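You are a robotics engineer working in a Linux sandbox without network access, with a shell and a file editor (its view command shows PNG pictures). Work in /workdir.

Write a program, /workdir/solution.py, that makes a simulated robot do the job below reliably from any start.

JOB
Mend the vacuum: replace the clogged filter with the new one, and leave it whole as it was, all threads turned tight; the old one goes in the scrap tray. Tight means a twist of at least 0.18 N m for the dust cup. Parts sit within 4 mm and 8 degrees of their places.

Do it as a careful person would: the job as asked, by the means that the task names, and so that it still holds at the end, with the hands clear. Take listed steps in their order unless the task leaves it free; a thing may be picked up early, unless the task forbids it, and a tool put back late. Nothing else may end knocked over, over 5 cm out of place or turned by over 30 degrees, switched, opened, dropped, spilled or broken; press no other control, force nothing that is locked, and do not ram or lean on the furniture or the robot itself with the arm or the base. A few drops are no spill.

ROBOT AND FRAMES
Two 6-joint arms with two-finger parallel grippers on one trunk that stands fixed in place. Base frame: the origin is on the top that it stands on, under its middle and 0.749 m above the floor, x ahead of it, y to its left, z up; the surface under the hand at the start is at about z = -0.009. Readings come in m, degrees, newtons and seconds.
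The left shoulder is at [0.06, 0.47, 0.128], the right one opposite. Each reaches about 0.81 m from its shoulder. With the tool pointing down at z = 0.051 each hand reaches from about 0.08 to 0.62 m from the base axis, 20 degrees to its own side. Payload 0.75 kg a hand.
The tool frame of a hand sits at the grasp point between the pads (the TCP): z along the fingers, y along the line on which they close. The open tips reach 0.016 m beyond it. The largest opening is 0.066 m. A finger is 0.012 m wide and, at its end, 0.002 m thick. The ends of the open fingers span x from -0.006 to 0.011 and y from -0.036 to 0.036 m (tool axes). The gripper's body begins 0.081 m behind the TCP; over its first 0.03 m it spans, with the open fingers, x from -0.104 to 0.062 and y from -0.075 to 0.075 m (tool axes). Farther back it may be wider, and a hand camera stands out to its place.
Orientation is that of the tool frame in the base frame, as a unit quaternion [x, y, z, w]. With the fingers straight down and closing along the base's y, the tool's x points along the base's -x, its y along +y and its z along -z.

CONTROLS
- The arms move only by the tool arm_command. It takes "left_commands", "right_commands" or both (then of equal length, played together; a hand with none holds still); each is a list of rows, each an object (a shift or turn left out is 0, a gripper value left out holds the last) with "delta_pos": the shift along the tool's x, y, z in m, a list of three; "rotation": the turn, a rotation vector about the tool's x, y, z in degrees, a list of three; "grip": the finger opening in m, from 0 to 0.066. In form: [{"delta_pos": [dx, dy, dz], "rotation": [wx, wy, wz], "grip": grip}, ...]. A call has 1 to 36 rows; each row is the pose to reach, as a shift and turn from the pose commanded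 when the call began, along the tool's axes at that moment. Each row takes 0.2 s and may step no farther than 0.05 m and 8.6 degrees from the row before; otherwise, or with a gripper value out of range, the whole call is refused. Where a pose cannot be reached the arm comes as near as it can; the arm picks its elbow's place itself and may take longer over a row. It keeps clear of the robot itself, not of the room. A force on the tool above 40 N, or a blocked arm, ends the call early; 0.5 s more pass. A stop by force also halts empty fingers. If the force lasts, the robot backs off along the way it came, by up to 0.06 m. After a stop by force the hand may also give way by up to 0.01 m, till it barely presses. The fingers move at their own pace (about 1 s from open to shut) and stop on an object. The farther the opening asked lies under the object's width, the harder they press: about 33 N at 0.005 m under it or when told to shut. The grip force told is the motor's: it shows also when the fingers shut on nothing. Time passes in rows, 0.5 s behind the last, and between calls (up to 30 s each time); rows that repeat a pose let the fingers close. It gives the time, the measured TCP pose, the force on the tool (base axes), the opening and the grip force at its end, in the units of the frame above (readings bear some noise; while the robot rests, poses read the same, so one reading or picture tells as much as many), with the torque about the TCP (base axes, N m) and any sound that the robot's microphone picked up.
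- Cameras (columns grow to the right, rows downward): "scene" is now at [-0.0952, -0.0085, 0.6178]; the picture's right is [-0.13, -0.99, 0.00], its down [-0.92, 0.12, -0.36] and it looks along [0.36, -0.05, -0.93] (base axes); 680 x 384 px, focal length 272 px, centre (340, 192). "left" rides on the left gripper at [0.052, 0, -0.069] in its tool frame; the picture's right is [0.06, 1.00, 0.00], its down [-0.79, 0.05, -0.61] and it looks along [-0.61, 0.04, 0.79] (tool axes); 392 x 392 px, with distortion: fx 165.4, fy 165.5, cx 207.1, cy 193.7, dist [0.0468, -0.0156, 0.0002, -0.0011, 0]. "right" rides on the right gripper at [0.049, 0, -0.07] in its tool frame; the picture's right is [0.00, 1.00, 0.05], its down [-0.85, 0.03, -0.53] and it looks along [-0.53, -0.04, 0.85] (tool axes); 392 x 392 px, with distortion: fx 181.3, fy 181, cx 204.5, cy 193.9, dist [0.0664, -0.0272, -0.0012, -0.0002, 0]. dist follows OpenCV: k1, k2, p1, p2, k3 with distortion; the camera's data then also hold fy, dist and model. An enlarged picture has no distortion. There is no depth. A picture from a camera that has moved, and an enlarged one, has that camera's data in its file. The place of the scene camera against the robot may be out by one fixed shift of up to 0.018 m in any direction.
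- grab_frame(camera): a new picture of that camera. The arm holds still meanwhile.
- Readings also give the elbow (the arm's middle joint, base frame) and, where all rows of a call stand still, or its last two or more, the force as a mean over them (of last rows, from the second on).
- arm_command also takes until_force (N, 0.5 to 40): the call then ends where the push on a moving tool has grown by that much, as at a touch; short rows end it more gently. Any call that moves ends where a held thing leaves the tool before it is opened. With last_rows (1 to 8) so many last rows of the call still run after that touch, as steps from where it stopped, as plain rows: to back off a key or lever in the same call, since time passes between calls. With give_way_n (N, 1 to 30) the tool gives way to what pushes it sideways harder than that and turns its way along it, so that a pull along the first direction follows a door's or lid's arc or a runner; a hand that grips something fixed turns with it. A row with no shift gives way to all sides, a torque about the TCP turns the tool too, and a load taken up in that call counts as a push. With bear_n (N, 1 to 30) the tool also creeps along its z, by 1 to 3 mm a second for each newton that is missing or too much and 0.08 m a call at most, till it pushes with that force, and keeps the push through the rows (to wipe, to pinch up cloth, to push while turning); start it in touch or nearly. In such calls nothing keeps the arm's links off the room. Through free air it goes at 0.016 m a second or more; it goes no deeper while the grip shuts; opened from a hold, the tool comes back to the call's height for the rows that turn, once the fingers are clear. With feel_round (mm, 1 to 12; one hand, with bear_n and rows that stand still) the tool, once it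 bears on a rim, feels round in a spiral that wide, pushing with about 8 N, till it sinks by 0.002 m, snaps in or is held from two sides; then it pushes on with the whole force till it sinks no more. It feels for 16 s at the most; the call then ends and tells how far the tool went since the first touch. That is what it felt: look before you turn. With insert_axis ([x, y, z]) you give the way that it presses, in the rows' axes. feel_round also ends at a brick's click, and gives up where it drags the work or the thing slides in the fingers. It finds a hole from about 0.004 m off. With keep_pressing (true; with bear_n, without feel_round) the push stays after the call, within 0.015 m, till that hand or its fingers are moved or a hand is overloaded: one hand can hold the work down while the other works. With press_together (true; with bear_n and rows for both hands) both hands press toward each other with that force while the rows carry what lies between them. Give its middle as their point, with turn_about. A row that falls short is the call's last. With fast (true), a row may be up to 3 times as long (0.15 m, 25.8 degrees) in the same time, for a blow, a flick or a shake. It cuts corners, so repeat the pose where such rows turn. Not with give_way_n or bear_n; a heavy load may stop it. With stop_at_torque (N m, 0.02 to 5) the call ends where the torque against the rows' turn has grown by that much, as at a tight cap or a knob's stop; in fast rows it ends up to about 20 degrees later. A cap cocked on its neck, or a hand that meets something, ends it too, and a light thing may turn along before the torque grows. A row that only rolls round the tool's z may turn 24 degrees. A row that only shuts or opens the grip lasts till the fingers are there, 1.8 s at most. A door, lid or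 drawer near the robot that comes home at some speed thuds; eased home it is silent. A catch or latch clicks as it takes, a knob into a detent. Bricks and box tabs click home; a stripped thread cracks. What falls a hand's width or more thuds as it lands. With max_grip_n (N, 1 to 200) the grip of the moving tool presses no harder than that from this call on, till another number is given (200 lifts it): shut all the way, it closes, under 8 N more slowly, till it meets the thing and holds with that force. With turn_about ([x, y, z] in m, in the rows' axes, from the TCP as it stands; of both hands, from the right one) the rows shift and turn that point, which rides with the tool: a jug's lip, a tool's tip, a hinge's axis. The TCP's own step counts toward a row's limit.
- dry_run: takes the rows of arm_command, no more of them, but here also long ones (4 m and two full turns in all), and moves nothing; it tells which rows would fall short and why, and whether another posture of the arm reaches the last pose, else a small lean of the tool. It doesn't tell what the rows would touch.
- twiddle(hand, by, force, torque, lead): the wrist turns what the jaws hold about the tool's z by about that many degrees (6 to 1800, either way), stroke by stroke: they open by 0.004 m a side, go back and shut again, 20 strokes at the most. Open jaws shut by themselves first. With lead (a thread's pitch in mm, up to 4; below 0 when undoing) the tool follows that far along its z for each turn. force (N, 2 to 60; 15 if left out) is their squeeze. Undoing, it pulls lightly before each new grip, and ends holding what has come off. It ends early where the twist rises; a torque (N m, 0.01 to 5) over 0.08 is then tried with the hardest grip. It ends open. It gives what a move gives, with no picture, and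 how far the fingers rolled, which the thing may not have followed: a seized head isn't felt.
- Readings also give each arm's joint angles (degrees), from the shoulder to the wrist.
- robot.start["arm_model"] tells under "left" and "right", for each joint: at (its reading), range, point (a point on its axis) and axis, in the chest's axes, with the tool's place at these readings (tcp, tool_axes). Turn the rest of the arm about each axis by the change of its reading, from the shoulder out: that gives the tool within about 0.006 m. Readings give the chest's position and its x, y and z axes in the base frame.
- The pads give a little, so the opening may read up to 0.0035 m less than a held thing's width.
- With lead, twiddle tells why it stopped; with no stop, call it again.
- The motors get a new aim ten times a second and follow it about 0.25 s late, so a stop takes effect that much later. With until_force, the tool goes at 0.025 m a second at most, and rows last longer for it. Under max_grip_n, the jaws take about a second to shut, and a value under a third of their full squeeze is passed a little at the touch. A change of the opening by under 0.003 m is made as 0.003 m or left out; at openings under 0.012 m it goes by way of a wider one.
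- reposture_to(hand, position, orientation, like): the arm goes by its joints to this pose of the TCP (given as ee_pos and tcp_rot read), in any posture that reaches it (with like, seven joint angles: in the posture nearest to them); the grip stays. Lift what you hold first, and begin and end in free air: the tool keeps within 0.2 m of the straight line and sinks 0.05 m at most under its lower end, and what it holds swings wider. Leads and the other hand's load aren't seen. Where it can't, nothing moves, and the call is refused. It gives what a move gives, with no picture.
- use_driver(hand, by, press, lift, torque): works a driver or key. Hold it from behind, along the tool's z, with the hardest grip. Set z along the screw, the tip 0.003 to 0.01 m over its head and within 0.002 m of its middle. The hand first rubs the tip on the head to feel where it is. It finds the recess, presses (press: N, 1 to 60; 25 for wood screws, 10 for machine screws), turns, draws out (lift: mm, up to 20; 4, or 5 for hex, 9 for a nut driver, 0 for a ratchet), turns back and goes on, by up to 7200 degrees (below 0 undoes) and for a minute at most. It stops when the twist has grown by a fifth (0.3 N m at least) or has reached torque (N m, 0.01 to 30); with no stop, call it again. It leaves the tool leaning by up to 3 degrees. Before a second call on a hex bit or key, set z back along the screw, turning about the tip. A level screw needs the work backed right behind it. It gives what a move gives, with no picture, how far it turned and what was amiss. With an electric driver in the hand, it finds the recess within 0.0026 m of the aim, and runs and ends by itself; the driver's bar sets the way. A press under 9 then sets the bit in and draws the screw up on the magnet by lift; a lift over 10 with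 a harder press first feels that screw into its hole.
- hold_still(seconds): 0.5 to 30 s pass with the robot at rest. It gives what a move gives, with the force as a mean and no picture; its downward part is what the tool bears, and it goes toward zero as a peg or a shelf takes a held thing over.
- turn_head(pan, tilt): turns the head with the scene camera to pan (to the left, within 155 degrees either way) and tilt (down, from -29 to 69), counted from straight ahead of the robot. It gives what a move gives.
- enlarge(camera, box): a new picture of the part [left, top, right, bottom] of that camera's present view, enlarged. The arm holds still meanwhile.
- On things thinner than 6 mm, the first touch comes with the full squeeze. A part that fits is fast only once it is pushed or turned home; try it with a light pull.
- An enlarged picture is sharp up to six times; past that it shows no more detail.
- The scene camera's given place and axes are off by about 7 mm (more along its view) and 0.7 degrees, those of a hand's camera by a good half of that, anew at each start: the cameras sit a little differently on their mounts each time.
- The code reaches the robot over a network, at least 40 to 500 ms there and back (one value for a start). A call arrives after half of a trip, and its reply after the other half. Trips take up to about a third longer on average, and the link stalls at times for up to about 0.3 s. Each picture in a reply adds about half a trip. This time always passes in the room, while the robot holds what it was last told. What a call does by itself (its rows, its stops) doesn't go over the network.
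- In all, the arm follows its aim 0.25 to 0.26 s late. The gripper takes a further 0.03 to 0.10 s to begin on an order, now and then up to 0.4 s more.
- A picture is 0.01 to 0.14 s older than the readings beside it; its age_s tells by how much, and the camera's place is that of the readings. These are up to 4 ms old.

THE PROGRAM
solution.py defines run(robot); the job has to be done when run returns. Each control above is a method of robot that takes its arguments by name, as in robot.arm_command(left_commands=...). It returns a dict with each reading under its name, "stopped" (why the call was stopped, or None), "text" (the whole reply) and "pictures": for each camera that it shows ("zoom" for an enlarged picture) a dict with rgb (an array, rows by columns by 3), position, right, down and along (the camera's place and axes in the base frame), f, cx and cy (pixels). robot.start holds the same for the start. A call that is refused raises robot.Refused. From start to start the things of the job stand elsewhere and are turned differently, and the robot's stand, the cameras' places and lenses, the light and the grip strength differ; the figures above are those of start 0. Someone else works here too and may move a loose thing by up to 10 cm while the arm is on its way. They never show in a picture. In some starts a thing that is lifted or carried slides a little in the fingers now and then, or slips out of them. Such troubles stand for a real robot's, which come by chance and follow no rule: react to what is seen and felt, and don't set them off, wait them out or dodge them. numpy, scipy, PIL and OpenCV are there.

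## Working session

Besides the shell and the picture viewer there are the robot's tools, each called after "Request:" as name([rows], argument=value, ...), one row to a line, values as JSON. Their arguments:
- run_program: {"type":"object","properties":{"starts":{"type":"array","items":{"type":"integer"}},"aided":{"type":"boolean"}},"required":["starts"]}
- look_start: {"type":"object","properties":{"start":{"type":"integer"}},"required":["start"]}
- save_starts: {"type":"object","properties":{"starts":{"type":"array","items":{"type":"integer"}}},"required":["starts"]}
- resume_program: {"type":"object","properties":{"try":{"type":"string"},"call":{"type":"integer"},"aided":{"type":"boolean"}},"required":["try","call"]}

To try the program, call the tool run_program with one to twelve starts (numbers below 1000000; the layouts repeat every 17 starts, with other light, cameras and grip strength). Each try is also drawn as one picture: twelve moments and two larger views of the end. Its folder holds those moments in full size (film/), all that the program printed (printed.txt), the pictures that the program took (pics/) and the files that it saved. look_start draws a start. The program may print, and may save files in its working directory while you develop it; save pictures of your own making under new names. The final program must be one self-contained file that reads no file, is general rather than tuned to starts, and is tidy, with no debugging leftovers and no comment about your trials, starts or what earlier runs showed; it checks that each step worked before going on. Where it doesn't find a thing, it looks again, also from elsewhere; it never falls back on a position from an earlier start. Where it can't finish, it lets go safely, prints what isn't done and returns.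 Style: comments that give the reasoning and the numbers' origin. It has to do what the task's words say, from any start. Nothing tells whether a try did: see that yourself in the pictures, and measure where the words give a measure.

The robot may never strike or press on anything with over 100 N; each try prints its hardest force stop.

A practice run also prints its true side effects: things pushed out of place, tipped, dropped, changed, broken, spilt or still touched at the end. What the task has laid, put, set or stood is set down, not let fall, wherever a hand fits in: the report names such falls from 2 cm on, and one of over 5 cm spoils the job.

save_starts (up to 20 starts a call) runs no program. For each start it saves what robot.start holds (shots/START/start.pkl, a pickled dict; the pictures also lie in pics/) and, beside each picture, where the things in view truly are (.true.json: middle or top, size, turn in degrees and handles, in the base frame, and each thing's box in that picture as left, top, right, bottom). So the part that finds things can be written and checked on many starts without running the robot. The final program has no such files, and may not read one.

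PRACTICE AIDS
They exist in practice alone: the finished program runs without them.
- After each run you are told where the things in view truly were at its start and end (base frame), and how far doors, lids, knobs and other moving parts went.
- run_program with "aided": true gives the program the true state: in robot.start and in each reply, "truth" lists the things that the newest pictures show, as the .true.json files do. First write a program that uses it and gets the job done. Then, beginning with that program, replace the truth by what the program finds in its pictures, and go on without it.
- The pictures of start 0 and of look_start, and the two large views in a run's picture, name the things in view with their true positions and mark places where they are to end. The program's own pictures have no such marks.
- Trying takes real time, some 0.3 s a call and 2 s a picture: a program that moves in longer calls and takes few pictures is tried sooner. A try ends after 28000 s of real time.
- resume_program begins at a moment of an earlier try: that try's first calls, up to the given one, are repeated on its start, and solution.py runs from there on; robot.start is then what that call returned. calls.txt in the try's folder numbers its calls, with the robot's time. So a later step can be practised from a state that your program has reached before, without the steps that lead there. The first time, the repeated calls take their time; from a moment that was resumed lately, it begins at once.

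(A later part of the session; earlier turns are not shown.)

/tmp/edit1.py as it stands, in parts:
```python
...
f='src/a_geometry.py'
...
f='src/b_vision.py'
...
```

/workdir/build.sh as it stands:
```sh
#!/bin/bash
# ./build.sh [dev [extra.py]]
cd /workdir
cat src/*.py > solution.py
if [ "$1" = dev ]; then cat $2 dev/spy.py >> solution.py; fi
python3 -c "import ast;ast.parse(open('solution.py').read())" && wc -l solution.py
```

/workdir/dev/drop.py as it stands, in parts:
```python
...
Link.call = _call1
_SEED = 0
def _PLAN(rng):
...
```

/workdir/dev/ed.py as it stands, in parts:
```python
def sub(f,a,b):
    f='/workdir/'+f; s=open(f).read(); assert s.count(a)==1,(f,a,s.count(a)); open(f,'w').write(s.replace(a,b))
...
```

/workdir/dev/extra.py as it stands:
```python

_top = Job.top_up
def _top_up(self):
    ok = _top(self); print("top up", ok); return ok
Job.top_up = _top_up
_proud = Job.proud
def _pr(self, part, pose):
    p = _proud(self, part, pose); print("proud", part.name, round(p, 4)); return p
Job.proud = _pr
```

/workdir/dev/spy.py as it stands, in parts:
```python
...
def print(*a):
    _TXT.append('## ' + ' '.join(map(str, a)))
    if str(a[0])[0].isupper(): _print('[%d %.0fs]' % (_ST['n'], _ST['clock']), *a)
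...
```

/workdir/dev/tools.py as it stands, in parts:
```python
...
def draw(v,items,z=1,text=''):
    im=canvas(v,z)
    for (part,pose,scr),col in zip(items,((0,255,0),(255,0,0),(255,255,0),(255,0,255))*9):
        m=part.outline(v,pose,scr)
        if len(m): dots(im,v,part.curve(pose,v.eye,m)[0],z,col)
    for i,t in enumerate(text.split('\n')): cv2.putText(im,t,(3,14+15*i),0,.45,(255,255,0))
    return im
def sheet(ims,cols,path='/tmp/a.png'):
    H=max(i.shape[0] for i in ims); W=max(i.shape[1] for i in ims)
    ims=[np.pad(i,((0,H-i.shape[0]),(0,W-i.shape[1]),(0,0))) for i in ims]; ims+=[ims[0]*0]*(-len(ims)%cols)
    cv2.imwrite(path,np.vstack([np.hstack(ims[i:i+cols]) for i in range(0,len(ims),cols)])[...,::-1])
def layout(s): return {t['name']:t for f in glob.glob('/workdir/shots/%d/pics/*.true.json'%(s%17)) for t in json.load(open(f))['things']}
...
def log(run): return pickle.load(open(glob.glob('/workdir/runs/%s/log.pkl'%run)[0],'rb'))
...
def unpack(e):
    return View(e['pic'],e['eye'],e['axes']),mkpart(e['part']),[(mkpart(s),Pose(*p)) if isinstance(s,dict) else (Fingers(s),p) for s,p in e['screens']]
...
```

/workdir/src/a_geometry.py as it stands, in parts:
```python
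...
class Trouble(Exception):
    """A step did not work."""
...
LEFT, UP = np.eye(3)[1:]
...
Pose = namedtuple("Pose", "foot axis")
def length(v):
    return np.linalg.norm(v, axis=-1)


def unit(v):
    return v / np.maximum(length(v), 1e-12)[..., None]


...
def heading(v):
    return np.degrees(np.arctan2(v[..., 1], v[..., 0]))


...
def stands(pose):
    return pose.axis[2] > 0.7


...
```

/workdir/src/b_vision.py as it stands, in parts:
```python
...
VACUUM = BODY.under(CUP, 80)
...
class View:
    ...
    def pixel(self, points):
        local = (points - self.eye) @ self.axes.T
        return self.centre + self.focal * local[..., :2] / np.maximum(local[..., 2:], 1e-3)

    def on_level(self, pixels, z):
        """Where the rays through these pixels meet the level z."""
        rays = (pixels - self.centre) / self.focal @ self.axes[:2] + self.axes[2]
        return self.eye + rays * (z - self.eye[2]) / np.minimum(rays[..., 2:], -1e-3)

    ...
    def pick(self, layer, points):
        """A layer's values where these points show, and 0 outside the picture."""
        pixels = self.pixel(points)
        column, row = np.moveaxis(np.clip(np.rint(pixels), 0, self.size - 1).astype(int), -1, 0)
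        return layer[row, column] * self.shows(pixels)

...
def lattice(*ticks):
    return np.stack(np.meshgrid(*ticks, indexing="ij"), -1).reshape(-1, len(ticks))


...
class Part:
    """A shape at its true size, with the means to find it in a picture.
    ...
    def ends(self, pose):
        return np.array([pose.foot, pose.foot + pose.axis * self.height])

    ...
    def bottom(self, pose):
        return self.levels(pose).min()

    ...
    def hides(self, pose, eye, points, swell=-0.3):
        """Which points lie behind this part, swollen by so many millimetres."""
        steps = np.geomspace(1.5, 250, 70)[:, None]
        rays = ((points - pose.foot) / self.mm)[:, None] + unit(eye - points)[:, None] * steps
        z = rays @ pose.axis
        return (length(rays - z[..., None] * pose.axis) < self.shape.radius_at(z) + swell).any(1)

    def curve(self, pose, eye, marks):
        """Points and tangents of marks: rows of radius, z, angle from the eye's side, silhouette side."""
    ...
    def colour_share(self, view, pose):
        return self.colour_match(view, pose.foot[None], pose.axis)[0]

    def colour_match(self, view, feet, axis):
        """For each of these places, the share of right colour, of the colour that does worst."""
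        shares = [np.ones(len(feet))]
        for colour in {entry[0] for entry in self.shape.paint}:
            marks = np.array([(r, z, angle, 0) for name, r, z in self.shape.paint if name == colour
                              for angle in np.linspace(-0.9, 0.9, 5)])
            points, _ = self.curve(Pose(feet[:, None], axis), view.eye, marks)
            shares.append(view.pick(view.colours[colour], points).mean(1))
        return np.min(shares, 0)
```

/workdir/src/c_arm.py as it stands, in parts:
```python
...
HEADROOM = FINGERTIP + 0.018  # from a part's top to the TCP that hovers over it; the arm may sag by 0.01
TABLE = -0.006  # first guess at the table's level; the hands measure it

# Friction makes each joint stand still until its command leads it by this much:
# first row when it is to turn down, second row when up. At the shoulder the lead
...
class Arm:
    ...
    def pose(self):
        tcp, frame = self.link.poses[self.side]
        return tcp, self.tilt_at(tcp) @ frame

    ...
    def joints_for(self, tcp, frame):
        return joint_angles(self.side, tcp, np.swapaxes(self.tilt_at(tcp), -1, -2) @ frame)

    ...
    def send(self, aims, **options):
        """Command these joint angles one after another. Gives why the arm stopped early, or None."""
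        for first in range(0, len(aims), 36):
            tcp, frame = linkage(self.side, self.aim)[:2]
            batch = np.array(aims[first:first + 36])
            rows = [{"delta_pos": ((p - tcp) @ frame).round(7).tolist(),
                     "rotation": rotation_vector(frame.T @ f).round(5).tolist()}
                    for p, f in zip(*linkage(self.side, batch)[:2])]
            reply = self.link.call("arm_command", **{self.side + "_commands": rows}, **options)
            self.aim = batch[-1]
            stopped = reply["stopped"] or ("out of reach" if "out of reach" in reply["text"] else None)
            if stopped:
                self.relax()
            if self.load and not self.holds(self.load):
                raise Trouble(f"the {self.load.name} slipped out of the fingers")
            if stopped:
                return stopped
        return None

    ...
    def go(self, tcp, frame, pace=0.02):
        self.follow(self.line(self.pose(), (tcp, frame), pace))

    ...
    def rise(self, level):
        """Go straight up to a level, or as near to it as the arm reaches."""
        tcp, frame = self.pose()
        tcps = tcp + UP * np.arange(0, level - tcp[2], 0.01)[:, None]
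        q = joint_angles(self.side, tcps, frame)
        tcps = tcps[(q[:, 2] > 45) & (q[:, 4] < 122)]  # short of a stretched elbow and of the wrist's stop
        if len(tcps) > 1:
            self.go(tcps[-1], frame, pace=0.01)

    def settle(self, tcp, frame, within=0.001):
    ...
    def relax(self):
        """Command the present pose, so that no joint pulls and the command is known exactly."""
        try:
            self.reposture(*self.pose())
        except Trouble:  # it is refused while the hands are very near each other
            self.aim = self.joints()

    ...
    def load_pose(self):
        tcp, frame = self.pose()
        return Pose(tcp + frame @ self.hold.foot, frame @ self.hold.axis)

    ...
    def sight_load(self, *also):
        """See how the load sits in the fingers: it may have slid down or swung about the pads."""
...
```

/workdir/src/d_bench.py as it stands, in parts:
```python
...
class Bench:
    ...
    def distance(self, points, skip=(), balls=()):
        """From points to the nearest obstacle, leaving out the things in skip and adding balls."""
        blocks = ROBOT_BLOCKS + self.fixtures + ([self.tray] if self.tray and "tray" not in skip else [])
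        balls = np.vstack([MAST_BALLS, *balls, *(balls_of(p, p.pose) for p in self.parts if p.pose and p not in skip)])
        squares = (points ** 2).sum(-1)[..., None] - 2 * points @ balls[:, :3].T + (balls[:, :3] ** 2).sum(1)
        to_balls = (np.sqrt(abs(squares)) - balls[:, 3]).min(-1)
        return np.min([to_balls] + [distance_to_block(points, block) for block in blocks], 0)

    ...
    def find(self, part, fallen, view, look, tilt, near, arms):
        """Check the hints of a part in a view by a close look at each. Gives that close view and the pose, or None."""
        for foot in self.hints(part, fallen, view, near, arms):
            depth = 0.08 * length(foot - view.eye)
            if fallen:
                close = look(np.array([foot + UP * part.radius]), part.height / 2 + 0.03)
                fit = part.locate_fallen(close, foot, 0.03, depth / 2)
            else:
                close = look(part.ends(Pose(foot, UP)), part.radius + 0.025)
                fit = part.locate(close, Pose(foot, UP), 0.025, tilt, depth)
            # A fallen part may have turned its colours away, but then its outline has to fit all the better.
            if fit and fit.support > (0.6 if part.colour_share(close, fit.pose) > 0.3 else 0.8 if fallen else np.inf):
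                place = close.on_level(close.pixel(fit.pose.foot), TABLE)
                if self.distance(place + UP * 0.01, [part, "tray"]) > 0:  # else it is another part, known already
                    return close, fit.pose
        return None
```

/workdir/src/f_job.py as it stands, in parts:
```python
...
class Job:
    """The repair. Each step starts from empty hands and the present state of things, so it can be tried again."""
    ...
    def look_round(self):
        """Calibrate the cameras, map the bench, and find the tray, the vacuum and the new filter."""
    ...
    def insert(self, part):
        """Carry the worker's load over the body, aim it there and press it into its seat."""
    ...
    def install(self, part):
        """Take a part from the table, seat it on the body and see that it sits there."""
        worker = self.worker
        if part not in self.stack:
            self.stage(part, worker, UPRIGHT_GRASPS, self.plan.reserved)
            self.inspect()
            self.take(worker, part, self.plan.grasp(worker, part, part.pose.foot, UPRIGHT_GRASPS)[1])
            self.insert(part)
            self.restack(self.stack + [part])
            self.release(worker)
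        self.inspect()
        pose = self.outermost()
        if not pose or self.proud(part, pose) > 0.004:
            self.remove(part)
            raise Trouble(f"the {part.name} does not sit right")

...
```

View /tmp/a.png

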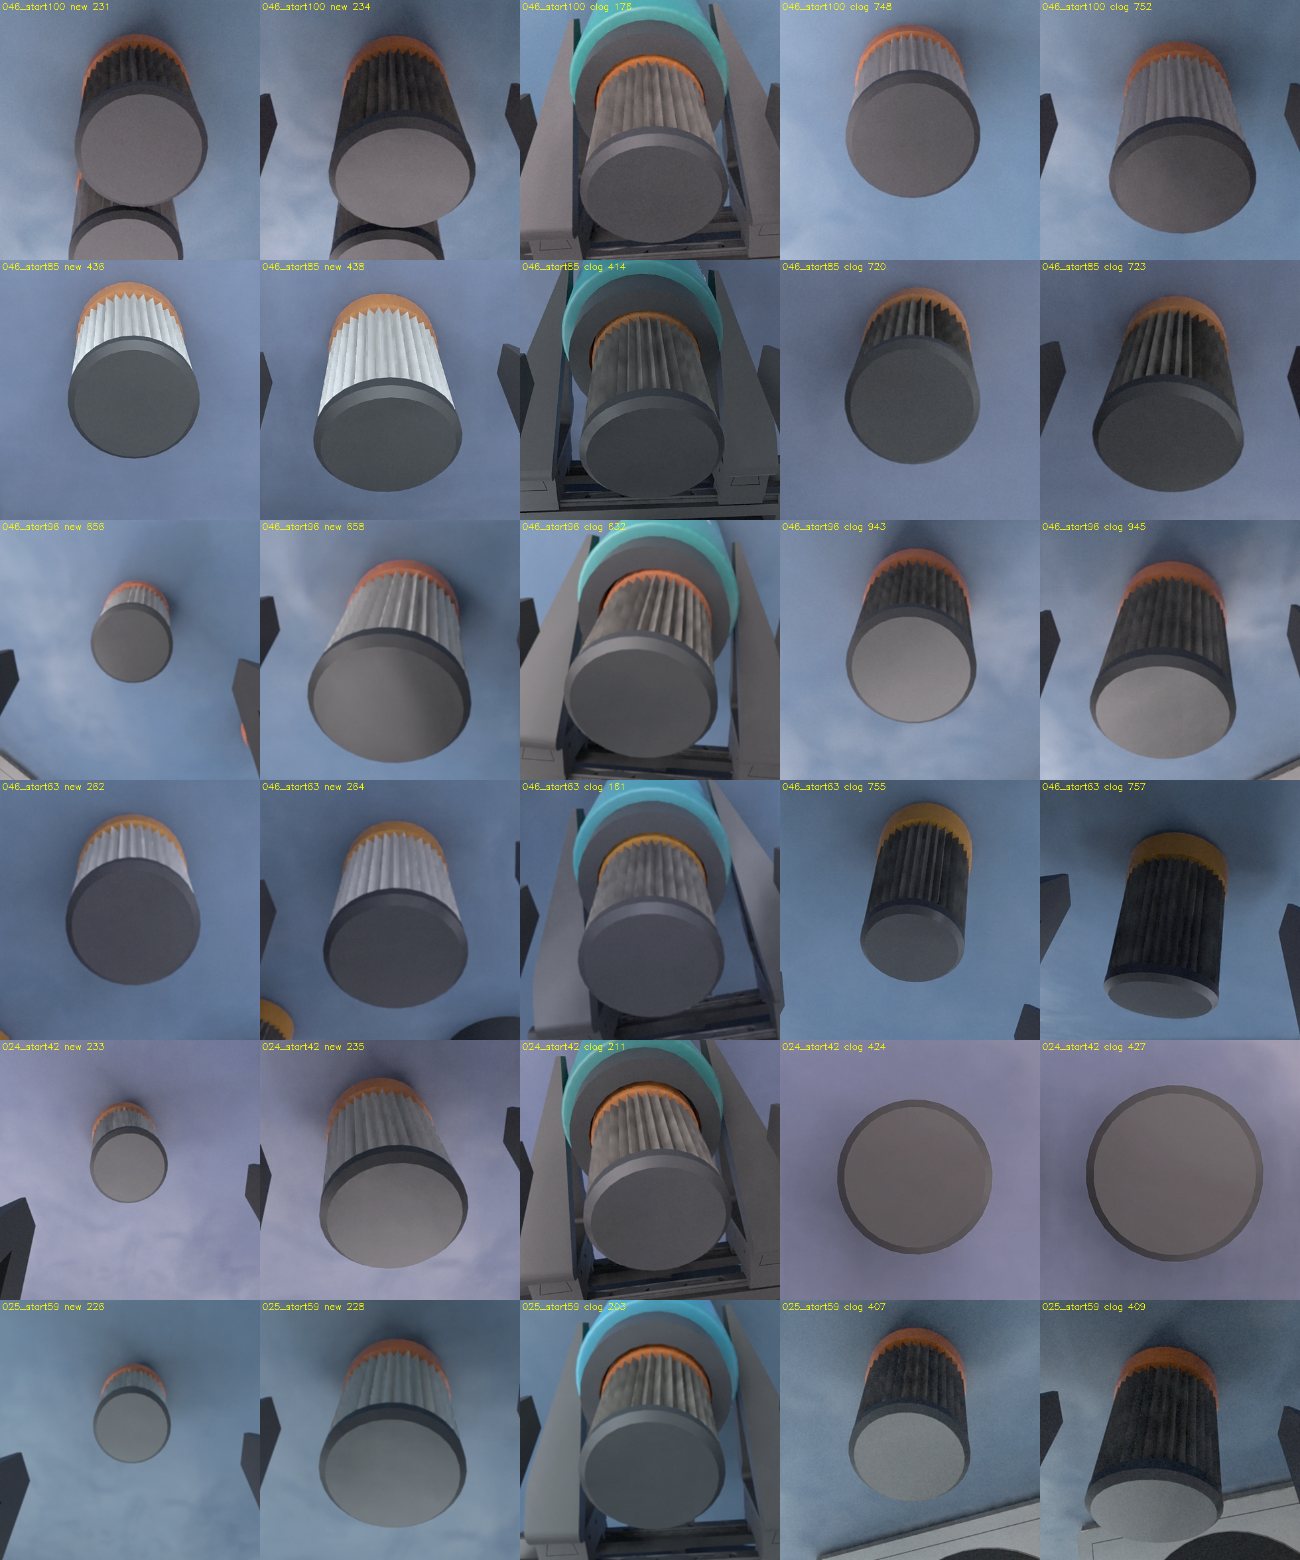

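```bash
cd /workdir; cat > /tmp/x2.py <<'E'
exec(open('/workdir/dev/tools.py').read())
import collections
out=pickle.load(open('/tmp/filters.pkl','rb'))
D=collections.defaultdict(list)
for e in out:
    if e['run']=='046_start100' and e['n']>190: continue
    v,p,scr=unpack(e); pose=Pose(*e['fit'][0])
    if not stands(pose) or 'remove' in e['where']: continue
    def tone(r,zs,ch=0):
        marks=np.array([(r,z,a,0) for z in zs for a in np.linspace(-.7,.7,25)])
        return np.median(v.pick(v.rgb[...,ch],p.curve(pose,v.eye,marks)[0]))
    off=length(np.cross(v.eye-pose.foot,pose.axis))/length(v.eye-pose.foot)
    D[e['part']['name'],e['where'].split('>')[-2]].append((tone(15.4,(12,15,18,21))/max(tone(16,(2,3,4)),1),np.degrees(np.arcsin(off)),e['run'],e['n']))
for k,x in sorted(D.items()):
  for lo,hi in ((0,15),(15,22),(22,90)):
    y=sorted(a for a in x if lo<=a[1]<hi)
    if y: print(k,lo,len(y),np.percentile([a[0] for a in y],[0,2,10,50,90,98,100]).round(2),[a[2:] for a in (y[:2] if 'new' in k[0] else y[-2:])])
E
python3 /tmp/x2.py
```

```text
('clogged filter', 'clasp') 0 57 [0.39 0.72 0.91 1.   1.02 1.06 1.17] [('023_start35', 761), ('022_start21', 321)]
('clogged filter', 'clasp') 15 4 [0.39 0.39 0.4  0.45 0.47 0.47 0.47] [('023_start33', 392), ('022_start24', 415)]
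('clogged filter', 'clasp') 22 89 [0.19 0.21 0.25 0.29 0.37 0.41 1.22] [('033_start87', 323), ('046_start96', 921)]
('clogged filter', 'sight') 0 107 [0.41 0.45 0.61 0.88 1.01 1.03 1.14] [('022_start17', 371), ('022_start24', 409)]
('clogged filter', 'sight') 15 38 [0.28 0.29 0.3  0.34 0.42 0.46 0.48] [('025_start53', 314), ('033_start87', 320)]
('clogged filter', 'sight') 22 128 [0.22 0.23 0.25 0.3  0.38 0.42 0.43] [('046_start85', 692), ('026_start85', 411)]
('new filter', 'clasp') 0 8 [0.66 0.71 0.9  1.   1.11 1.28 1.33] [('024_start43', 55), ('023_start33', 55)]
('new filter', 'clasp') 15 1 [1.21 1.21 1.21 1.21 1.21 1.21 1.21] [('026_start77', 59)]
('new filter', 'clasp') 22 138 [0.77 0.77 0.8  0.88 0.97 1.04 1.84] [('033_start98', 227), ('025_start59', 228)]
('new filter', 'sight') 0 34 [0.51 0.61 0.79 0.96 1.16 1.36 1.44] [('024_start43', 53), ('026_start77', 54)]
('new filter', 'sight') 15 197 [0.   0.79 0.82 0.89 1.   1.04 1.06] [('033_start68', 49), ('044_start85', 306)]
('new filter', 'sight') 22 58 [0.77 0.78 0.8  0.88 0.94 1.06 1.32] [('023_start38', 29), ('023_start38', 228)]
```

```bash
cd /workdir; cat > /tmp/v3.py <<'E'
exec(open('/workdir/dev/tools.py').read())
for r,ns in (('046_start46',(532,)),('046_start63',(532,))):
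  for e in log(r):
    if e['kind']=='call' and e['n'] in ns:
        print([l for l in e['rep']['text'].split('\n') if 'right' in l or 'reach' in l])
ims=[]
for r,lo,hi in (('046_start46',160,530),('046_start115',543,590)):
  for e in log(r):
    if e['kind']=='fit' and lo<=e['n']<=hi and e['part']['name']=='cage' and ((e['fit'] and e['fit'][1]>.6) or 'sight' in e['where']):
        v,p,scr=unpack(e); f=e['fit']
        ims.append(cv2.resize(draw(v,[(p,Pose(*(f[0] if f else e['ref'])),scr)],1,'%s %d %s\n%s'%(r[-5:],e['n'],f and round(float(f[1]),2),e['where'][-30:])),(300,300)))
print(len(ims)); sheet(ims[:25],5)
E
python3 /tmp/v3.py
```

```text
['right_ee_pos: [0.0114, -0.0832, 0.0175]', 'right_tcp_rot: [0.921, -0.347, -0.162, -0.062]', 'right_wrist_force: [1.0, 0.0, -2.8]', 'right_torque: [0.28, -0.06, -0.18]', 'right_width: 0.0657', 'right_gripper_force: 0.1', 'right_joint angles: [89.6, 12.1, 0.0, 120.6, 25.6, 36.5, -68.3]', 'right_elbow: [0.0612, -0.3491, 0.409]', "right hand out of reach, approached as far as the arm can: row 1 (row 1: the arm would meet the robot's body; short by 0.008 m and 1.0 degrees)", "right joints allow a turn about the tool's z of: [0.0, 0.0]"]
['right_ee_pos: [0.0719, -0.0906, 0.0446]', 'right_tcp_rot: [0.67, -0.659, 0.184, 0.287]', 'right_wrist_force: [-0.4, 3.7, 4.3]', 'right_torque: [-0.3, 0.1, -0.04]', 'right_width: 0.0661', 'right_gripper_force: 0.2', 'right_joint angles: [85.7, 38.8, 0.0, 76.2, 5.0, 104.7, -5.8]', 'right_elbow: [0.078, -0.236, 0.3241]', "right hand out of reach, approached as far as the arm can: row 6 (row 6: the arm would meet the robot's body; short by 0.008 m and 0.0 degrees)", "right joints allow a turn about the tool's z of: [0.0, -20.0]"]
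14
```

View /tmp/a.png

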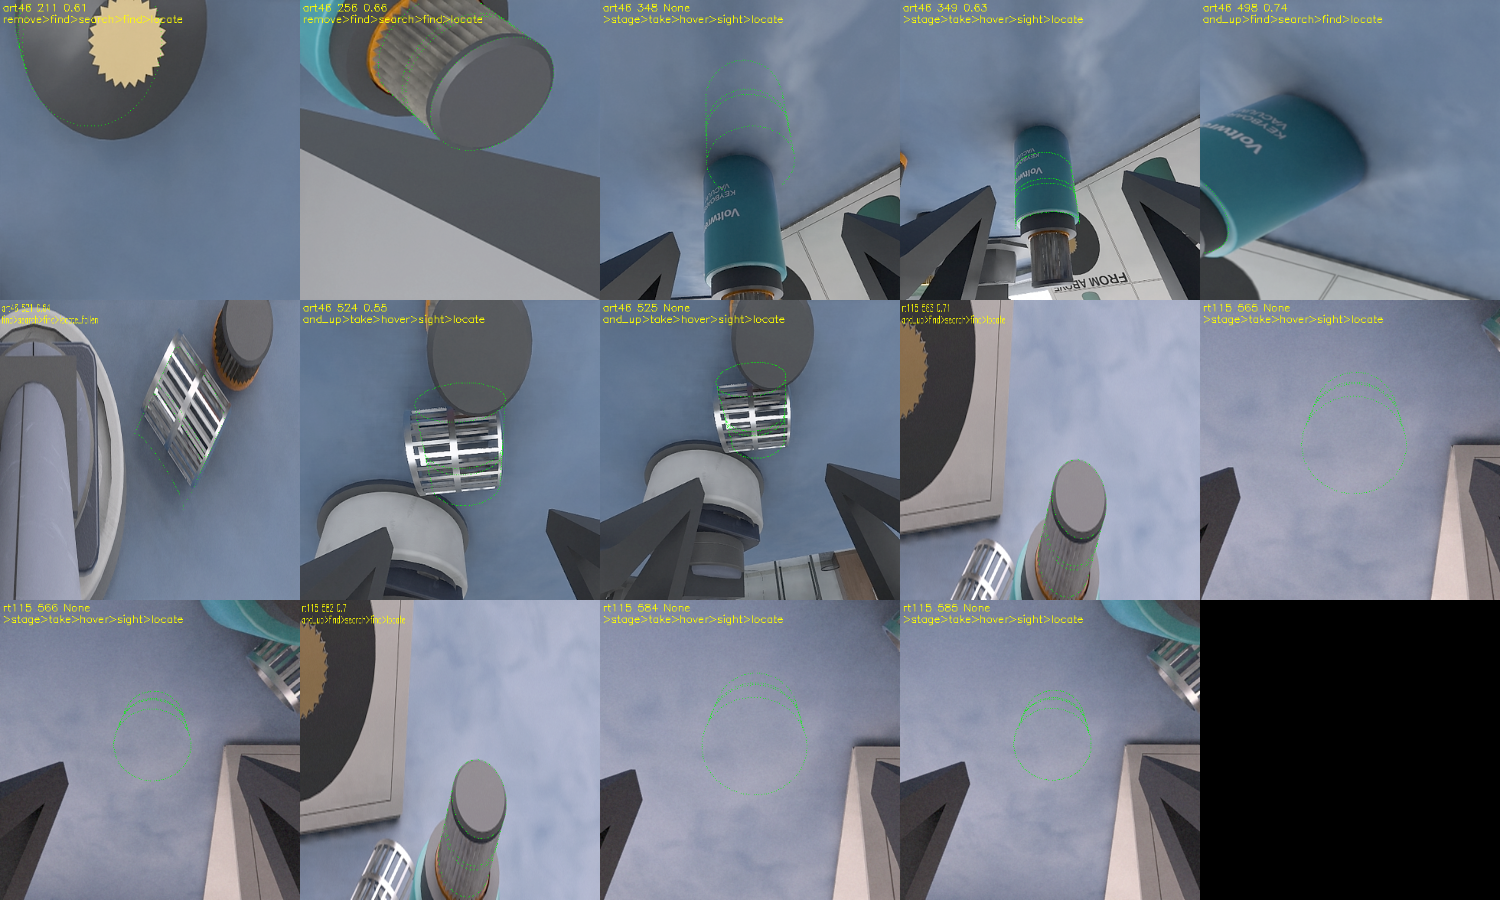

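```bash
cd /workdir; cat > /tmp/x3.py <<'E'
exec(open('/workdir/dev/tools.py').read())
import collections
D=collections.defaultdict(list)
for f in sorted(glob.glob('/workdir/runs/*/log.pkl')):
    r=f.split('/')[-2]
    if int(r[:3])<21: continue
    try: L=log(r)
    except Exception as x: continue
    for e in L:
        if e['kind']=='fit' and 'filter' in e['part']['name'] and e['fit'] and e['fit'][1]>0.45 and 'sight_load' in e['where'] and ('install>take' in e['where'] or 'remove' in e['where'] or 'insert>bring' in e['where']):
            v,p,scr=unpack(e); pose=Pose(*e['fit'][0])
            def tone(zs):
                marks=lattice([15.7],zs,np.linspace(-.7,.7,25),[0])
                return np.median(v.pick(v.rgb[...,0],p.curve(pose,v.eye,marks)[0]))
            nm=e['part']['name']+('!' if r=='046_start100' and e['n']>190 else '')
            D[nm,'>'.join(e['where'].split('>')[-4:-2])].append((tone((12,15,18,21))/max(tone((2,3,4)),1),r,e['n']))
    del L
for k,y in sorted(D.items()):
    y.sort(); print(k,len(y),np.percentile([a[0] for a in y],[0,2,10,50,90,98,100]).round(2),[a[1:] for a in (y[:2] if 'new' in k[0] else y[-2:])])
E
python3 /tmp/x3.py
cat > dev/stuck.py <<'E'

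def _run1(self):
    self.look_round(); arm = self.arms[1]
    for way in ([0, 0, 0.02], [0, 0, 0.045], [0, -0.02, 0.02]):
        frame = Rotation.from_quat([0.921, -0.347, -0.162, -0.062]).as_matrix(); p = np.array([0.0113, -0.0831, 0.0176])
        try:
            arm.go(p + UP * 0.2 - LEFT * 0.12, frame); arm.go(p + UP * 0.056, frame); arm.go(p, frame, pace=0.012)
        except Trouble as t: print("In", t)
        arm.relax()
        try: arm.rise(0.1); print("Free", arm.pose()[0]); continue
        except Trouble as t: print("Stuck", t, arm.pose()[0])
        tcp, frame = arm.pose()
        print("Jump", way, arm.send([arm.joints_for(tcp + way, frame)] * 2), arm.pose()[0])
Job.run = _run1
E
./build.sh dev dev/stuck.py
```

```text
('clogged filter', '') 6 [0.32 0.33 0.34 0.35 0.36 0.37 0.37] [('021_start15', 167), ('021_start14', 163)]
('clogged filter', 'remove') 99 [0.25 0.26 0.29 0.34 0.37 0.39 0.4 ] [('036_start112', 181), ('023_start37', 161)]
('clogged filter', 'remove>put') 103 [0.23 0.24 0.26 0.31 0.38 0.44 0.45] [('044_start96', 197), ('033_start96', 190)]
('new filter', 'install') 72 [0.65 0.69 0.72 0.81 0.9  0.93 0.95] [('033_start98', 231), ('046_start115', 501)]
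('new filter', 'install>insert') 101 [0.71 0.72 0.74 0.81 0.86 0.88 0.89] [('023_start17', 263), ('024_start40', 182)]
('new filter', 'install>take') 30 [0.7  0.71 0.72 0.79 0.87 0.9  0.91] [('024_start49', 227), ('023_start30', 193)]
('new filter!', 'install') 1 [0.27 0.27 0.27 0.27 0.27 0.27 0.27] [('046_start100', 239)]
('new filter!', 'install>insert') 1 [0.34 0.34 0.34 0.34 0.34 0.34 0.34] [('046_start100', 242)]
2068 solution.py
```

Request:
run_program(starts=[115], aided=true)

```text
start 115: the program ran to its end; ended at 82 s after 43 calls; force stops 0; side effects: none; picture: runs/047_start115/film.png
truly, at the start (base frame, m): vacuum body middle [0.317, -0.322, 0.039], turned -59.0 degrees; new filter middle [0.235, -0.501, 0.016], turned -126.0 degrees; steel filter cage middle [0.317, -0.322, 0.105], turned -59.0 degrees; dust cup middle [0.317, -0.322, 0.123], turned 53.0 degrees; clogged filter middle [0.317, -0.322, 0.098], turned -59.0 degrees; scrap tray inside top [0.109, 0.276, -0.003], turned -134.0 degrees; scrap tray middle [0.109, 0.276, 0.007], turned -134.0 degrees
truly, at the end (base frame, m): vacuum body middle [0.317, -0.322, 0.039], turned -59.0 degrees; new filter middle [0.235, -0.501, 0.016], turned -126.0 degrees; steel filter cage middle [0.317, -0.322, 0.105], turned -59.0 degrees; dust cup middle [0.317, -0.322, 0.123], turned 53.0 degrees; clogged filter middle [0.317, -0.322, 0.098], turned -59.0 degrees; scrap tray inside top [0.109, 0.276, -0.003], turned -134.0 degrees; scrap tray middle [0.109, 0.276, 0.007], turned -134.0 degrees
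[25 46s] Stuck the right arm was stopped: out of reach [ 0.0116 -0.0823  0.0185]
[26 48s] Jump [0, 0, 0.02] None [ 0.0118 -0.0871  0.027 ]
[29 60s] In the right arm was stopped: out of reach
[30 62s] Stuck the right arm was stopped: out of reach [ 0.0106 -0.08    0.0264]
[31 64s] Jump [0, 0, 0.045] None [ 0.0115 -0.0858  0.0545]
[37 81s] Stuck the right arm was stopped: out of reach [ 0.0131 -0.0821  0.0183]
[38 82s] Jump [0, -0.02, 0.02] None [ 0.0131 -0.1027  0.0259]
```

```bash
cd /workdir; cat > /tmp/e3.py <<'E'
exec(open('/workdir/dev/ed.py').read())
sub('src/b_vision.py','''        return np.min(shares, 0)
''','''        return np.min(shares, 0)


def looks_clogged(part, view, pose):
    """Whether a filter's pleats are dark.

    Its orange foot is lit as they are, so it is the yardstick: clean pleats
    show 0.65 to 0.95 of its red, and clogged ones 0.2 to 0.45.
    """
    def red(heights):
        points, _ = part.curve(pose, view.eye, lattice([15.7], heights, np.linspace(-0.7, 0.7, 25), [0]))
        return np.median(view.pick(view.rgb[..., 0], points))

    return red([12, 15, 18, 21]) < 0.53 * red([2, 3, 4])
''')
sub('src/f_job.py','''            self.insert(part)
''','''            if part is self.new and looks_clogged(part, worker.sight_load(), worker.load_pose()):
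                worker.load, self.new.pose, self.old.pose = self.old, self.old.pose, None
                raise Trouble("the two filters have changed places")
            self.insert(part)
''')
sub('src/c_arm.py','''        if len(tcps) > 1:
            self.go(tcps[-1], frame, pace=0.01)
''','''        if len(tcps) < 2:
            return
        try:
            self.go(tcps[-1], frame, pace=0.01)
        except Trouble as trouble:
            if OUT_OF_REACH not in str(trouble):
                raise
            # Right beside its own body, the robot lets only a long step through.
            self.send([self.joints_for(self.pose()[0] + UP * 0.03, frame)] * 2)
            self.go(tcps[-1], frame, pace=0.01)
''')
sub('src/c_arm.py','''("out of reach" if "out of reach" in reply["text"] else None)''','''(OUT_OF_REACH if OUT_OF_REACH in reply["text"] else None)''')
sub('src/c_arm.py','''the hands measure it
''','''the hands measure it
OUT_OF_REACH = "out of reach"  # a reply's words for rows that fell short
''')
sub('src/d_bench.py','''                place = close.on_level(close.pixel(fit.pose.foot), TABLE)
                if self.distance(place + UP * 0.01, [part, "tray"]) > 0:  # else it is another part, known already
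                    return close, fit.pose
        return None
''','''                if not self.known_already(part, close, fit.pose):
                    return close, fit.pose
        return None

    def known_already(self, part, view, pose):
        """Whether what looks like the part is another thing: one that stands at that place, or in line with it."""
        place, middle = view.on_level(view.pixel(pose.foot), TABLE), part.ends(pose).mean(0, keepdims=True)
        return (self.distance(place + UP * 0.01, [part, "tray"]) <= 0
                or any(p.hides(p.pose, view.eye, middle)[0] for p in self.parts if p.pose and p is not part))
''')
E
python3 /tmp/e3.py; awk 'length>120{print FILENAME": "FNR}' src/*.py
cat > /tmp/y1.py <<'E'
exec(open('/workdir/dev/tools.py').read())
# the in-line test on logged search hits, and the fallen fits against the truth
for r in ('046_start46','046_start115','046_start100','046_start63','045_start115','045_start96','045_start110'):
    L=log(r); job=None
    for e in L:
        if e['kind']=='snap': job=pickle.loads(e['job'])
        if e['kind']=='fit' and 'search>find' in e['where'] and e['fit'] and e['fit'][1]>.6 and e['fn']=='best_fit' and job.bench.outline is not None:
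            v,p,scr=unpack(e); pose=Pose(*e['fit'][0]); part=[x for x in job.bench.parts if x.name==p.name][0]
            t=[t for k,t in e['truth'].items() if p.name in k and 'leaflet' not in k][0]; mid=p.ends(pose).mean(0)
            off=length(np.cross(unit(mid-v.eye),np.array(t['centre'])-v.eye))
            print(r,e['n'],p.name,e['where'].split('>')[-1],'head' if v.eye[2]>.55 else 'hand','q%.2f c%.1f off %.0f'%(e['fit'][1],p.colour_share(v,pose),off*1e3),'known',bool(job.bench.known_already(part,v,pose)),'bottom %.0f'%(p.bottom(pose)*1e3),'' if stands(pose) else 'yaw err %.0f'%((heading(pose.axis)-t['yaw']+90+180)%360-180))
    del L
E
python3 /tmp/y1.py
```

```text
046_start46 211 cage locate hand q0.61 c0.8 off 156 known True bottom 18 
046_start46 256 cage locate hand q0.66 c1.0 off 166 known True bottom 9 
046_start46 498 cage locate hand q0.74 c0.0 off 146 known False bottom 40 
046_start46 521 cage locate_fallen head q0.64 c1.0 off 8 known False bottom 10 yaw err 87
046_start115 245 vacuum locate_fallen head q0.87 c0.6 off 41 known False bottom -4 yaw err -0
046_start115 465 new filter locate head q0.94 c1.0 off 3 known False bottom -16 
046_start115 563 cage locate head q0.71 c1.0 off 67 known True bottom -49 
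046_start115 582 cage locate head q0.70 c1.0 off 67 known True bottom -48 
046_start115 601 cage locate head q0.70 c1.0 off 67 known True bottom -48 
046_start115 620 cage locate head q0.69 c1.0 off 67 known True bottom -48 
046_start115 641 cage locate head q0.68 c1.0 off 67 known True bottom -48 
046_start100 205 clogged filter locate head q0.85 c1.0 off 4 known False bottom -17 
046_start100 431 dust cup locate hand q0.60 c0.0 off 151 known False bottom -7 
046_start100 549 dust cup locate_fallen head q0.84 c1.0 off 5 known False bottom -6 yaw err -1
046_start63 207 new filter locate head q0.91 c1.0 off 2 known False bottom -16 
046_start63 527 dust cup locate_fallen head q0.81 c1.0 off 2 known False bottom -10 yaw err -0
045_start115 241 new filter locate_fallen head q0.85 c1.0 off 2 known False bottom -16 yaw err -0
045_start115 370 cage locate_fallen head q0.87 c1.0 off 4 known False bottom -19 yaw err 176
045_start115 450 dust cup locate_fallen head q0.81 c1.0 off 2 known False bottom -6 yaw err 180
045_start115 551 cage locate_fallen head q0.65 c1.0 off 3 known False bottom 31 yaw err 1
045_start115 633 cage locate head q0.80 c1.0 off 4 known False bottom -18 
045_start96 247 new filter locate head q0.88 c1.0 off 116 known True bottom -13 
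045_start96 256 new filter locate_fallen head q0.84 c0.6 off 3 known False bottom -16 yaw err -1
045_start96 341 cage locate head q0.63 c1.0 off 118 known True bottom -127 
045_start96 378 cage locate_fallen head q0.89 c1.0 off 5 known False bottom 2 yaw err 0
045_start96 455 dust cup locate_fallen head q0.84 c1.0 off 3 known False bottom -7 yaw err -0
045_start110 299 new filter locate head q0.91 c1.0 off 257 known True bottom -16 
045_start110 305 new filter locate_fallen head q0.83 c1.0 off 5 known False bottom -17 yaw err -1
045_start110 398 cage locate_fallen head q0.69 c1.0 off 4 known False bottom 22 yaw err 1
045_start110 478 dust cup locate_fallen head q0.90 c1.0 off 5 known False bottom -6 yaw err 0
```

```bash
cd /workdir; cat > /tmp/y2.py <<'E'
exec(open('/workdir/dev/tools.py').read())
v=Part('vacuum',VACUUM,120)
for s in range(17):
    T=layout(s)
    if 'new filter' not in T or 'vacuum body' not in T: print(s,'?'); continue
    b=np.array(T['vacuum body']['centre']); f=np.array(T['new filter']['centre'])
    print(s,[bool(v.hides(Pose(np.r_[b[:2],TABLE],UP),np.array([-.095,0,.618]),f[None],sw)[0]) for sw in (0,10,20)],end='; ')
E
python3 /tmp/y2.py; sed -i 's/^_SEED = 0/_SEED = 0/' dev/drop.py; ./build.sh dev dev/drop.py
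```

```text
0 [False, False, False]; 1 [False, False, False]; 2 [False, False, False]; 3 [False, False, False]; 4 [False, False, False]; 5 [False, False, False]; 6 [False, False, False]; 7 [False, False, False]; 8 [False, False, False]; 9 [False, False, False]; 10 [True, True, True]; 11 [False, False, False]; 12 [False, False, False]; 13 [False, False, False]; 14 [False, False, False]; 15 [False, False, False]; 16 [False, False, False]; 2110 solution.py
```

Request:
run_program(starts=[100,115,46,97,105,112], aided=true)

```text
start 100: the program ran to its end; ended at 2111 s after 989 calls; force stops 0; side effects: none; picture: runs/048_start100/film.png
truly, at the start (base frame, m): vacuum body middle [0.46, -0.122, 0.036], turned -179.0 degrees; new filter middle [0.253, -0.272, 0.013], turned -160.0 degrees; steel filter cage middle [0.46, -0.122, 0.102], turned -179.0 degrees; dust cup middle [0.46, -0.122, 0.12], turned -139.0 degrees; clogged filter middle [0.46, -0.122, 0.096], turned -179.0 degrees; scrap tray inside top [0.175, -0.075, -0.005], turned 139.0 degrees; scrap tray middle [0.175, -0.075, 0.004], turned 139.0 degrees; vacuum leaflet middle [0.648, -0.068, 0.115], turned -97.0 degrees
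truly, at the end (base frame, m): vacuum body middle [0.459, -0.129, 0.036], turned 179.0 degrees; new filter middle [0.459, -0.129, 0.096], turned -55.0 degrees; steel filter cage middle [0.458, -0.128, 0.102], turned -177.0 degrees; dust cup middle [0.459, -0.129, 0.119], turned -151.0 degrees; clogged filter middle [0.172, -0.078, 0.017], turned 55.0 degrees; scrap tray inside top [0.175, -0.075, -0.005], turned 139.0 degrees
[3 3s] Drops {'vacuum': 'set_up', 'dust cup': 'insert', 'clogged filter': 'remove'}
[181 323s] Dropped clogged filter from [ 0.199 -0.22   0.132] [([0.174, -0.251, 0.006], 91)]
[182 324s] Trouble: the clogged filter slipped out of the fingers.
[323 520s] Dropped dust cup from [ 0.43  -0.258  0.174] [([0.405, -0.37, 0.016], 90)]
[324 520s] Trouble: the dust cup slipped out of the fingers.
[701 1616s] Trouble: the clogged filter is not where it was.

start 115: the program ran to its end; ended at 2604 s after 859 calls; force stops 0; side effects: none; picture: runs/048_start115/film.png
truly, at the start (base frame, m): vacuum body middle [0.317, -0.322, 0.039], turned -59.0 degrees; new filter middle [0.235, -0.501, 0.016], turned -126.0 degrees; steel filter cage middle [0.317, -0.322, 0.105], turned -59.0 degrees; dust cup middle [0.317, -0.322, 0.123], turned 53.0 degrees; clogged filter middle [0.317, -0.322, 0.098], turned -59.0 degrees; scrap tray inside top [0.109, 0.276, -0.003], turned -134.0 degrees; scrap tray middle [0.109, 0.276, 0.007], turned -134.0 degrees
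truly, at the end (base frame, m): vacuum body middle [0.3, -0.178, 0.039], turned -131.0 degrees; new filter middle [0.3, -0.179, 0.098], turned -7.0 degrees; steel filter cage middle [0.348, -0.152, 0.012], turned 66.0 degrees; dust cup middle [0.281, -0.299, 0.044], turned 68.0 degrees; clogged filter middle [0.062, -0.098, 0.016], turned -163.0 degrees; scrap tray inside top [0.109, 0.276, -0.003], turned -134.0 degrees; scrap tray middle [0.109, 0.276, 0.007], turned -134.0 degrees
[3 4s] Drops {'vacuum': 'set_up', 'dust cup': 'insert', 'cage': 'insert'}
[41 67s] Dropped vacuum from [ 0.301 -0.184  0.024] [([0.309, -0.252, 0.043], 41)]
[42 69s] Trouble: the vacuum slipped out of the fingers.
[494 1824s] Dropped cage from [ 0.393 -0.27   0.172] [([0.348, -0.152, 0.012], 90)]
[495 1826s] Trouble: the cage slipped out of the fingers.
[593 2024s] Trouble: the cage is not where it was.
[690 2225s] Trouble: the cage is not where it was.
[846 2560s] Trouble: the cage is out of reach.
[851 2594s] Trouble: the cage is out of reach.
[855 2599s] Trouble: the cage is out of reach.
[859 2604s] Not done: fit the cage; fit the dust cup; turn the dust cup tight; put the clogged filter in the scrap tray; leave the vacuum in its place.

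start 46: the program ran to its end; ended at 1160 s after 798 calls; force stops 0; side effects: none; picture: runs/048_start46/film.png
truly, at the start (base frame, m): vacuum body middle [0.1, -0.078, 0.039], turned -136.0 degrees; new filter middle [0.079, -0.186, 0.018], turned -82.0 degrees; steel filter cage middle [0.1, -0.078, 0.103], turned -136.0 degrees; dust cup middle [0.1, -0.078, 0.12], turned -35.0 degrees; scrap tray inside top [0.215, 0.225, 0.0], turned -131.0 degrees; vacuum leaflet middle [0.345, -0.17, 0.125], turned -131.0 degrees; scrap tray middle [0.215, 0.225, 0.009], turned -131.0 degrees
truly, at the end (base frame, m): vacuum body middle [0.178, -0.113, 0.039], turned -137.0 degrees; new filter middle [0.178, -0.114, 0.096], turned -70.0 degrees; steel filter cage middle [0.363, 0.14, 0.016], turned 122.0 degrees; dust cup middle [0.026, -0.264, 0.044], turned 123.0 degrees; clogged filter middle [0.046, -0.123, 0.018], turned -54.0 degrees; scrap tray inside top [0.215, 0.225, 0.0], turned -131.0 degrees; vacuum leaflet middle [0.345, -0.17, 0.125], turned -131.0 degrees; scrap tray middle [0.215, 0.225, 0.009], turned -131.0 degrees
[3 3s] Drops {'vacuum': 'set_up', 'dust cup': 'insert', 'cage': 'remove'}
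[156 264s] Dropped cage from [ 0.054 -0.137  0.122] [([0.127, -0.138, 0.016], 180)]
[157 265s] Trouble: the cage slipped out of the fingers.
[348 551s] Trouble: the cage is out of reach.
[455 688s] Trouble: the cage is out of reach.
[561 826s] Trouble: the cage is out of reach.
[574 853s] Trouble: the cage has been moved.
[688 1009s] Trouble: the cage is out of reach.
[792 1144s] Trouble: the cage is out of reach.
[798 1160s] Not done: fit the cage; fit the dust cup; turn the dust cup tight; put the clogged filter in the scrap tray; leave the vacuum in its place.

start 97: the program ran to its end; ended at 1548 s after 904 calls; force stops 5, the hardest at 49 N; side effects: none; picture: runs/048_start97/film.png
truly, at the start (base frame, m): vacuum body middle [0.1, -0.079, 0.039], turned -136.0 degrees; new filter middle [0.079, -0.186, 0.018], turned -82.0 degrees; steel filter cage middle [0.1, -0.079, 0.103], turned -136.0 degrees; dust cup middle [0.1, -0.079, 0.12], turned -35.0 degrees; scrap tray inside top [0.215, 0.225, 0.0], turned -131.0 degrees; vacuum leaflet middle [0.345, -0.17, 0.125], turned -131.0 degrees; scrap tray middle [0.215, 0.225, 0.009], turned -131.0 degrees
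truly, at the end (base frame, m): vacuum body middle [0.164, -0.118, 0.039], turned -143.0 degrees; new filter middle [0.164, -0.118, 0.096], turned -65.0 degrees; steel filter cage middle [0.046, -0.243, 0.016], turned -10.0 degrees; dust cup middle [-0.085, -0.354, 0.02], turned 137.0 degrees; clogged filter middle [0.045, -0.126, 0.018], turned -175.0 degrees; scrap tray inside top [0.215, 0.225, 0.0], turned -131.0 degrees; vacuum leaflet middle [0.345, -0.17, 0.125], turned -131.0 degrees; scrap tray middle [0.215, 0.225, 0.009], turned -131.0 degrees
[3 3s] Drops {'vacuum': 'set_up', 'dust cup': 'remove', 'cage': 'remove'}
[142 222s] Dropped dust cup from [ 0.037 -0.154  0.119] [([-0.08, -0.354, 0.02], 90)]
[143 223s] Trouble: the dust cup slipped out of the fingers.
[379 679s] Dropped cage from [ 0.034 -0.263  0.083] [([-0.063, -0.289, 0.016], 180)]
[380 680s] Trouble: the cage slipped out of the fingers.
[517 880s] Trouble: the right arm was stopped: stopped in row 6 (right hand): the force on the tool passed its limit at 49 N (the readings are from after the stop); the commanded pose is now the measured one.
[583 990s] Trouble: the right arm was stopped: stopped in row 8 (right hand): the force on the tool passed its limit at 45 N (the readings are from after the stop); the commanded pose is now the measured one.
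[663 1113s] Trouble: the right arm was stopped: stopped in row 6 (right hand): the force on the tool passed its limit at 43 N (the readings are from after the stop); the commanded pose is now the measured one.
[727 1220s] Trouble: the right arm was stopped: stopped in row 8 (right hand): the force on the tool passed its limit at 41 N (the readings are from after the stop); the commanded pose is now the measured one.
[812 1372s] Trouble: the cage does not go home.
[878 1502s] Trouble: the right arm was stopped: stopped in row 8 (right hand): the force on the tool passed its limit at 41 N (the readings are from after the stop); the commanded pose is now the measured one.
[904 1548s] Not done: fit the cage; fit the dust cup; turn the dust cup tight; put the clogged filter in the scrap tray; leave the vacuum in its place.

start 105: the program ran to its end; ended at 1564 s after 694 calls; force stops 0; side effects: none; picture: runs/048_start105/film.png
truly, at the start (base frame, m): vacuum body middle [0.316, -0.107, 0.041], turned -144.0 degrees; new filter middle [0.491, -0.3, 0.016], turned 160.0 degrees; steel filter cage middle [0.316, -0.107, 0.113], turned -144.0 degrees; dust cup middle [0.316, -0.107, 0.131], turned -144.0 degrees; clogged filter middle [0.316, -0.107, 0.106], turned -144.0 degrees; scrap tray inside top [0.198, 0.318, -0.005], turned -126.0 degrees; vacuum leaflet middle [0.529, 0.063, 0.124], turned -91.0 degrees; scrap tray middle [0.198, 0.318, 0.005], turned -126.0 degrees
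truly, at the end (base frame, m): vacuum body middle [0.32, -0.109, 0.041], turned -143.0 degrees; new filter middle [0.32, -0.11, 0.106], turned -136.0 degrees; steel filter cage middle [0.319, -0.11, 0.113], turned -161.0 degrees; dust cup middle [0.32, -0.109, 0.131], turned -13.0 degrees; clogged filter middle [0.196, 0.317, 0.02], turned -139.0 degrees; scrap tray inside top [0.198, 0.318, -0.005], turned -126.0 degrees; scrap tray middle [0.198, 0.318, 0.005], turned -126.0 degrees
[3 3s] Drops {'vacuum': 'set_up', 'dust cup': 'insert', 'clogged filter': 'remove'}
[176 286s] Dropped clogged filter from [ 0.102 -0.103  0.127] [([0.123, -0.112, 0.016], 0)]
[177 287s] Trouble: the clogged filter slipped out of the fingers.
[294 451s] Dropped dust cup from [ 0.323 -0.234  0.188] [([0.353, -0.268, 0.019], 90)]
[295 452s] Trouble: the dust cup slipped out of the fingers.

start 112: the program ran to its end; ended at 1646 s after 682 calls; force stops 0; side effects: none; picture: runs/048_start112/film.png
truly, at the start (base frame, m): vacuum body middle [0.321, -0.26, 0.043], turned -95.0 degrees; new filter middle [0.407, -0.326, 0.019], turned -140.0 degrees; steel filter cage middle [0.321, -0.26, 0.114], turned -95.0 degrees; dust cup middle [0.321, -0.26, 0.132], turned -95.0 degrees; clogged filter middle [0.321, -0.26, 0.107], turned -95.0 degrees; scrap tray inside top [0.134, 0.255, -0.001], turned -90.0 degrees; scrap tray middle [0.134, 0.255, 0.009], turned -90.0 degrees
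truly, at the end (base frame, m): vacuum body middle [0.311, -0.195, 0.043], turned -96.0 degrees; new filter middle [0.434, -0.375, 0.019], turned 114.0 degrees; steel filter cage middle [0.142, -0.234, 0.015], turned -128.0 degrees; dust cup middle [0.404, -0.312, 0.023], turned -92.0 degrees; clogged filter middle [0.058, -0.095, 0.019], turned -120.0 degrees; scrap tray inside top [0.134, 0.255, -0.001], turned -90.0 degrees; scrap tray middle [0.134, 0.255, 0.009], turned -90.0 degrees
[3 3s] Drops {'vacuum': 'set_up', 'dust cup': 'remove', 'cage': 'remove'}
[155 237s] Dropped dust cup from [ 0.278 -0.323  0.19 ] [([0.404, -0.312, 0.023], 90)]
[156 238s] Trouble: the dust cup slipped out of the fingers.
[399 1172s] Dropped cage from [ 0.282 -0.34   0.126] [([0.142, -0.234, 0.015], 90)]
[400 1173s] Trouble: the cage slipped out of the fingers.
[657 1621s] Trouble: the new filter is out of reach.
[662 1629s] Trouble: the new filter is out of reach.
[666 1632s] Trouble: the new filter is out of reach.
[670 1636s] Trouble: the new filter is out of reach.
[674 1639s] Trouble: the new filter is out of reach.
[678 1642s] Trouble: the new filter is out of reach.
[682 1646s] Not done: fit the new filter; fit the cage; fit the dust cup; turn the dust cup tight; put the clogged filter in the scrap tray; leave the vacuum in its place.
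```

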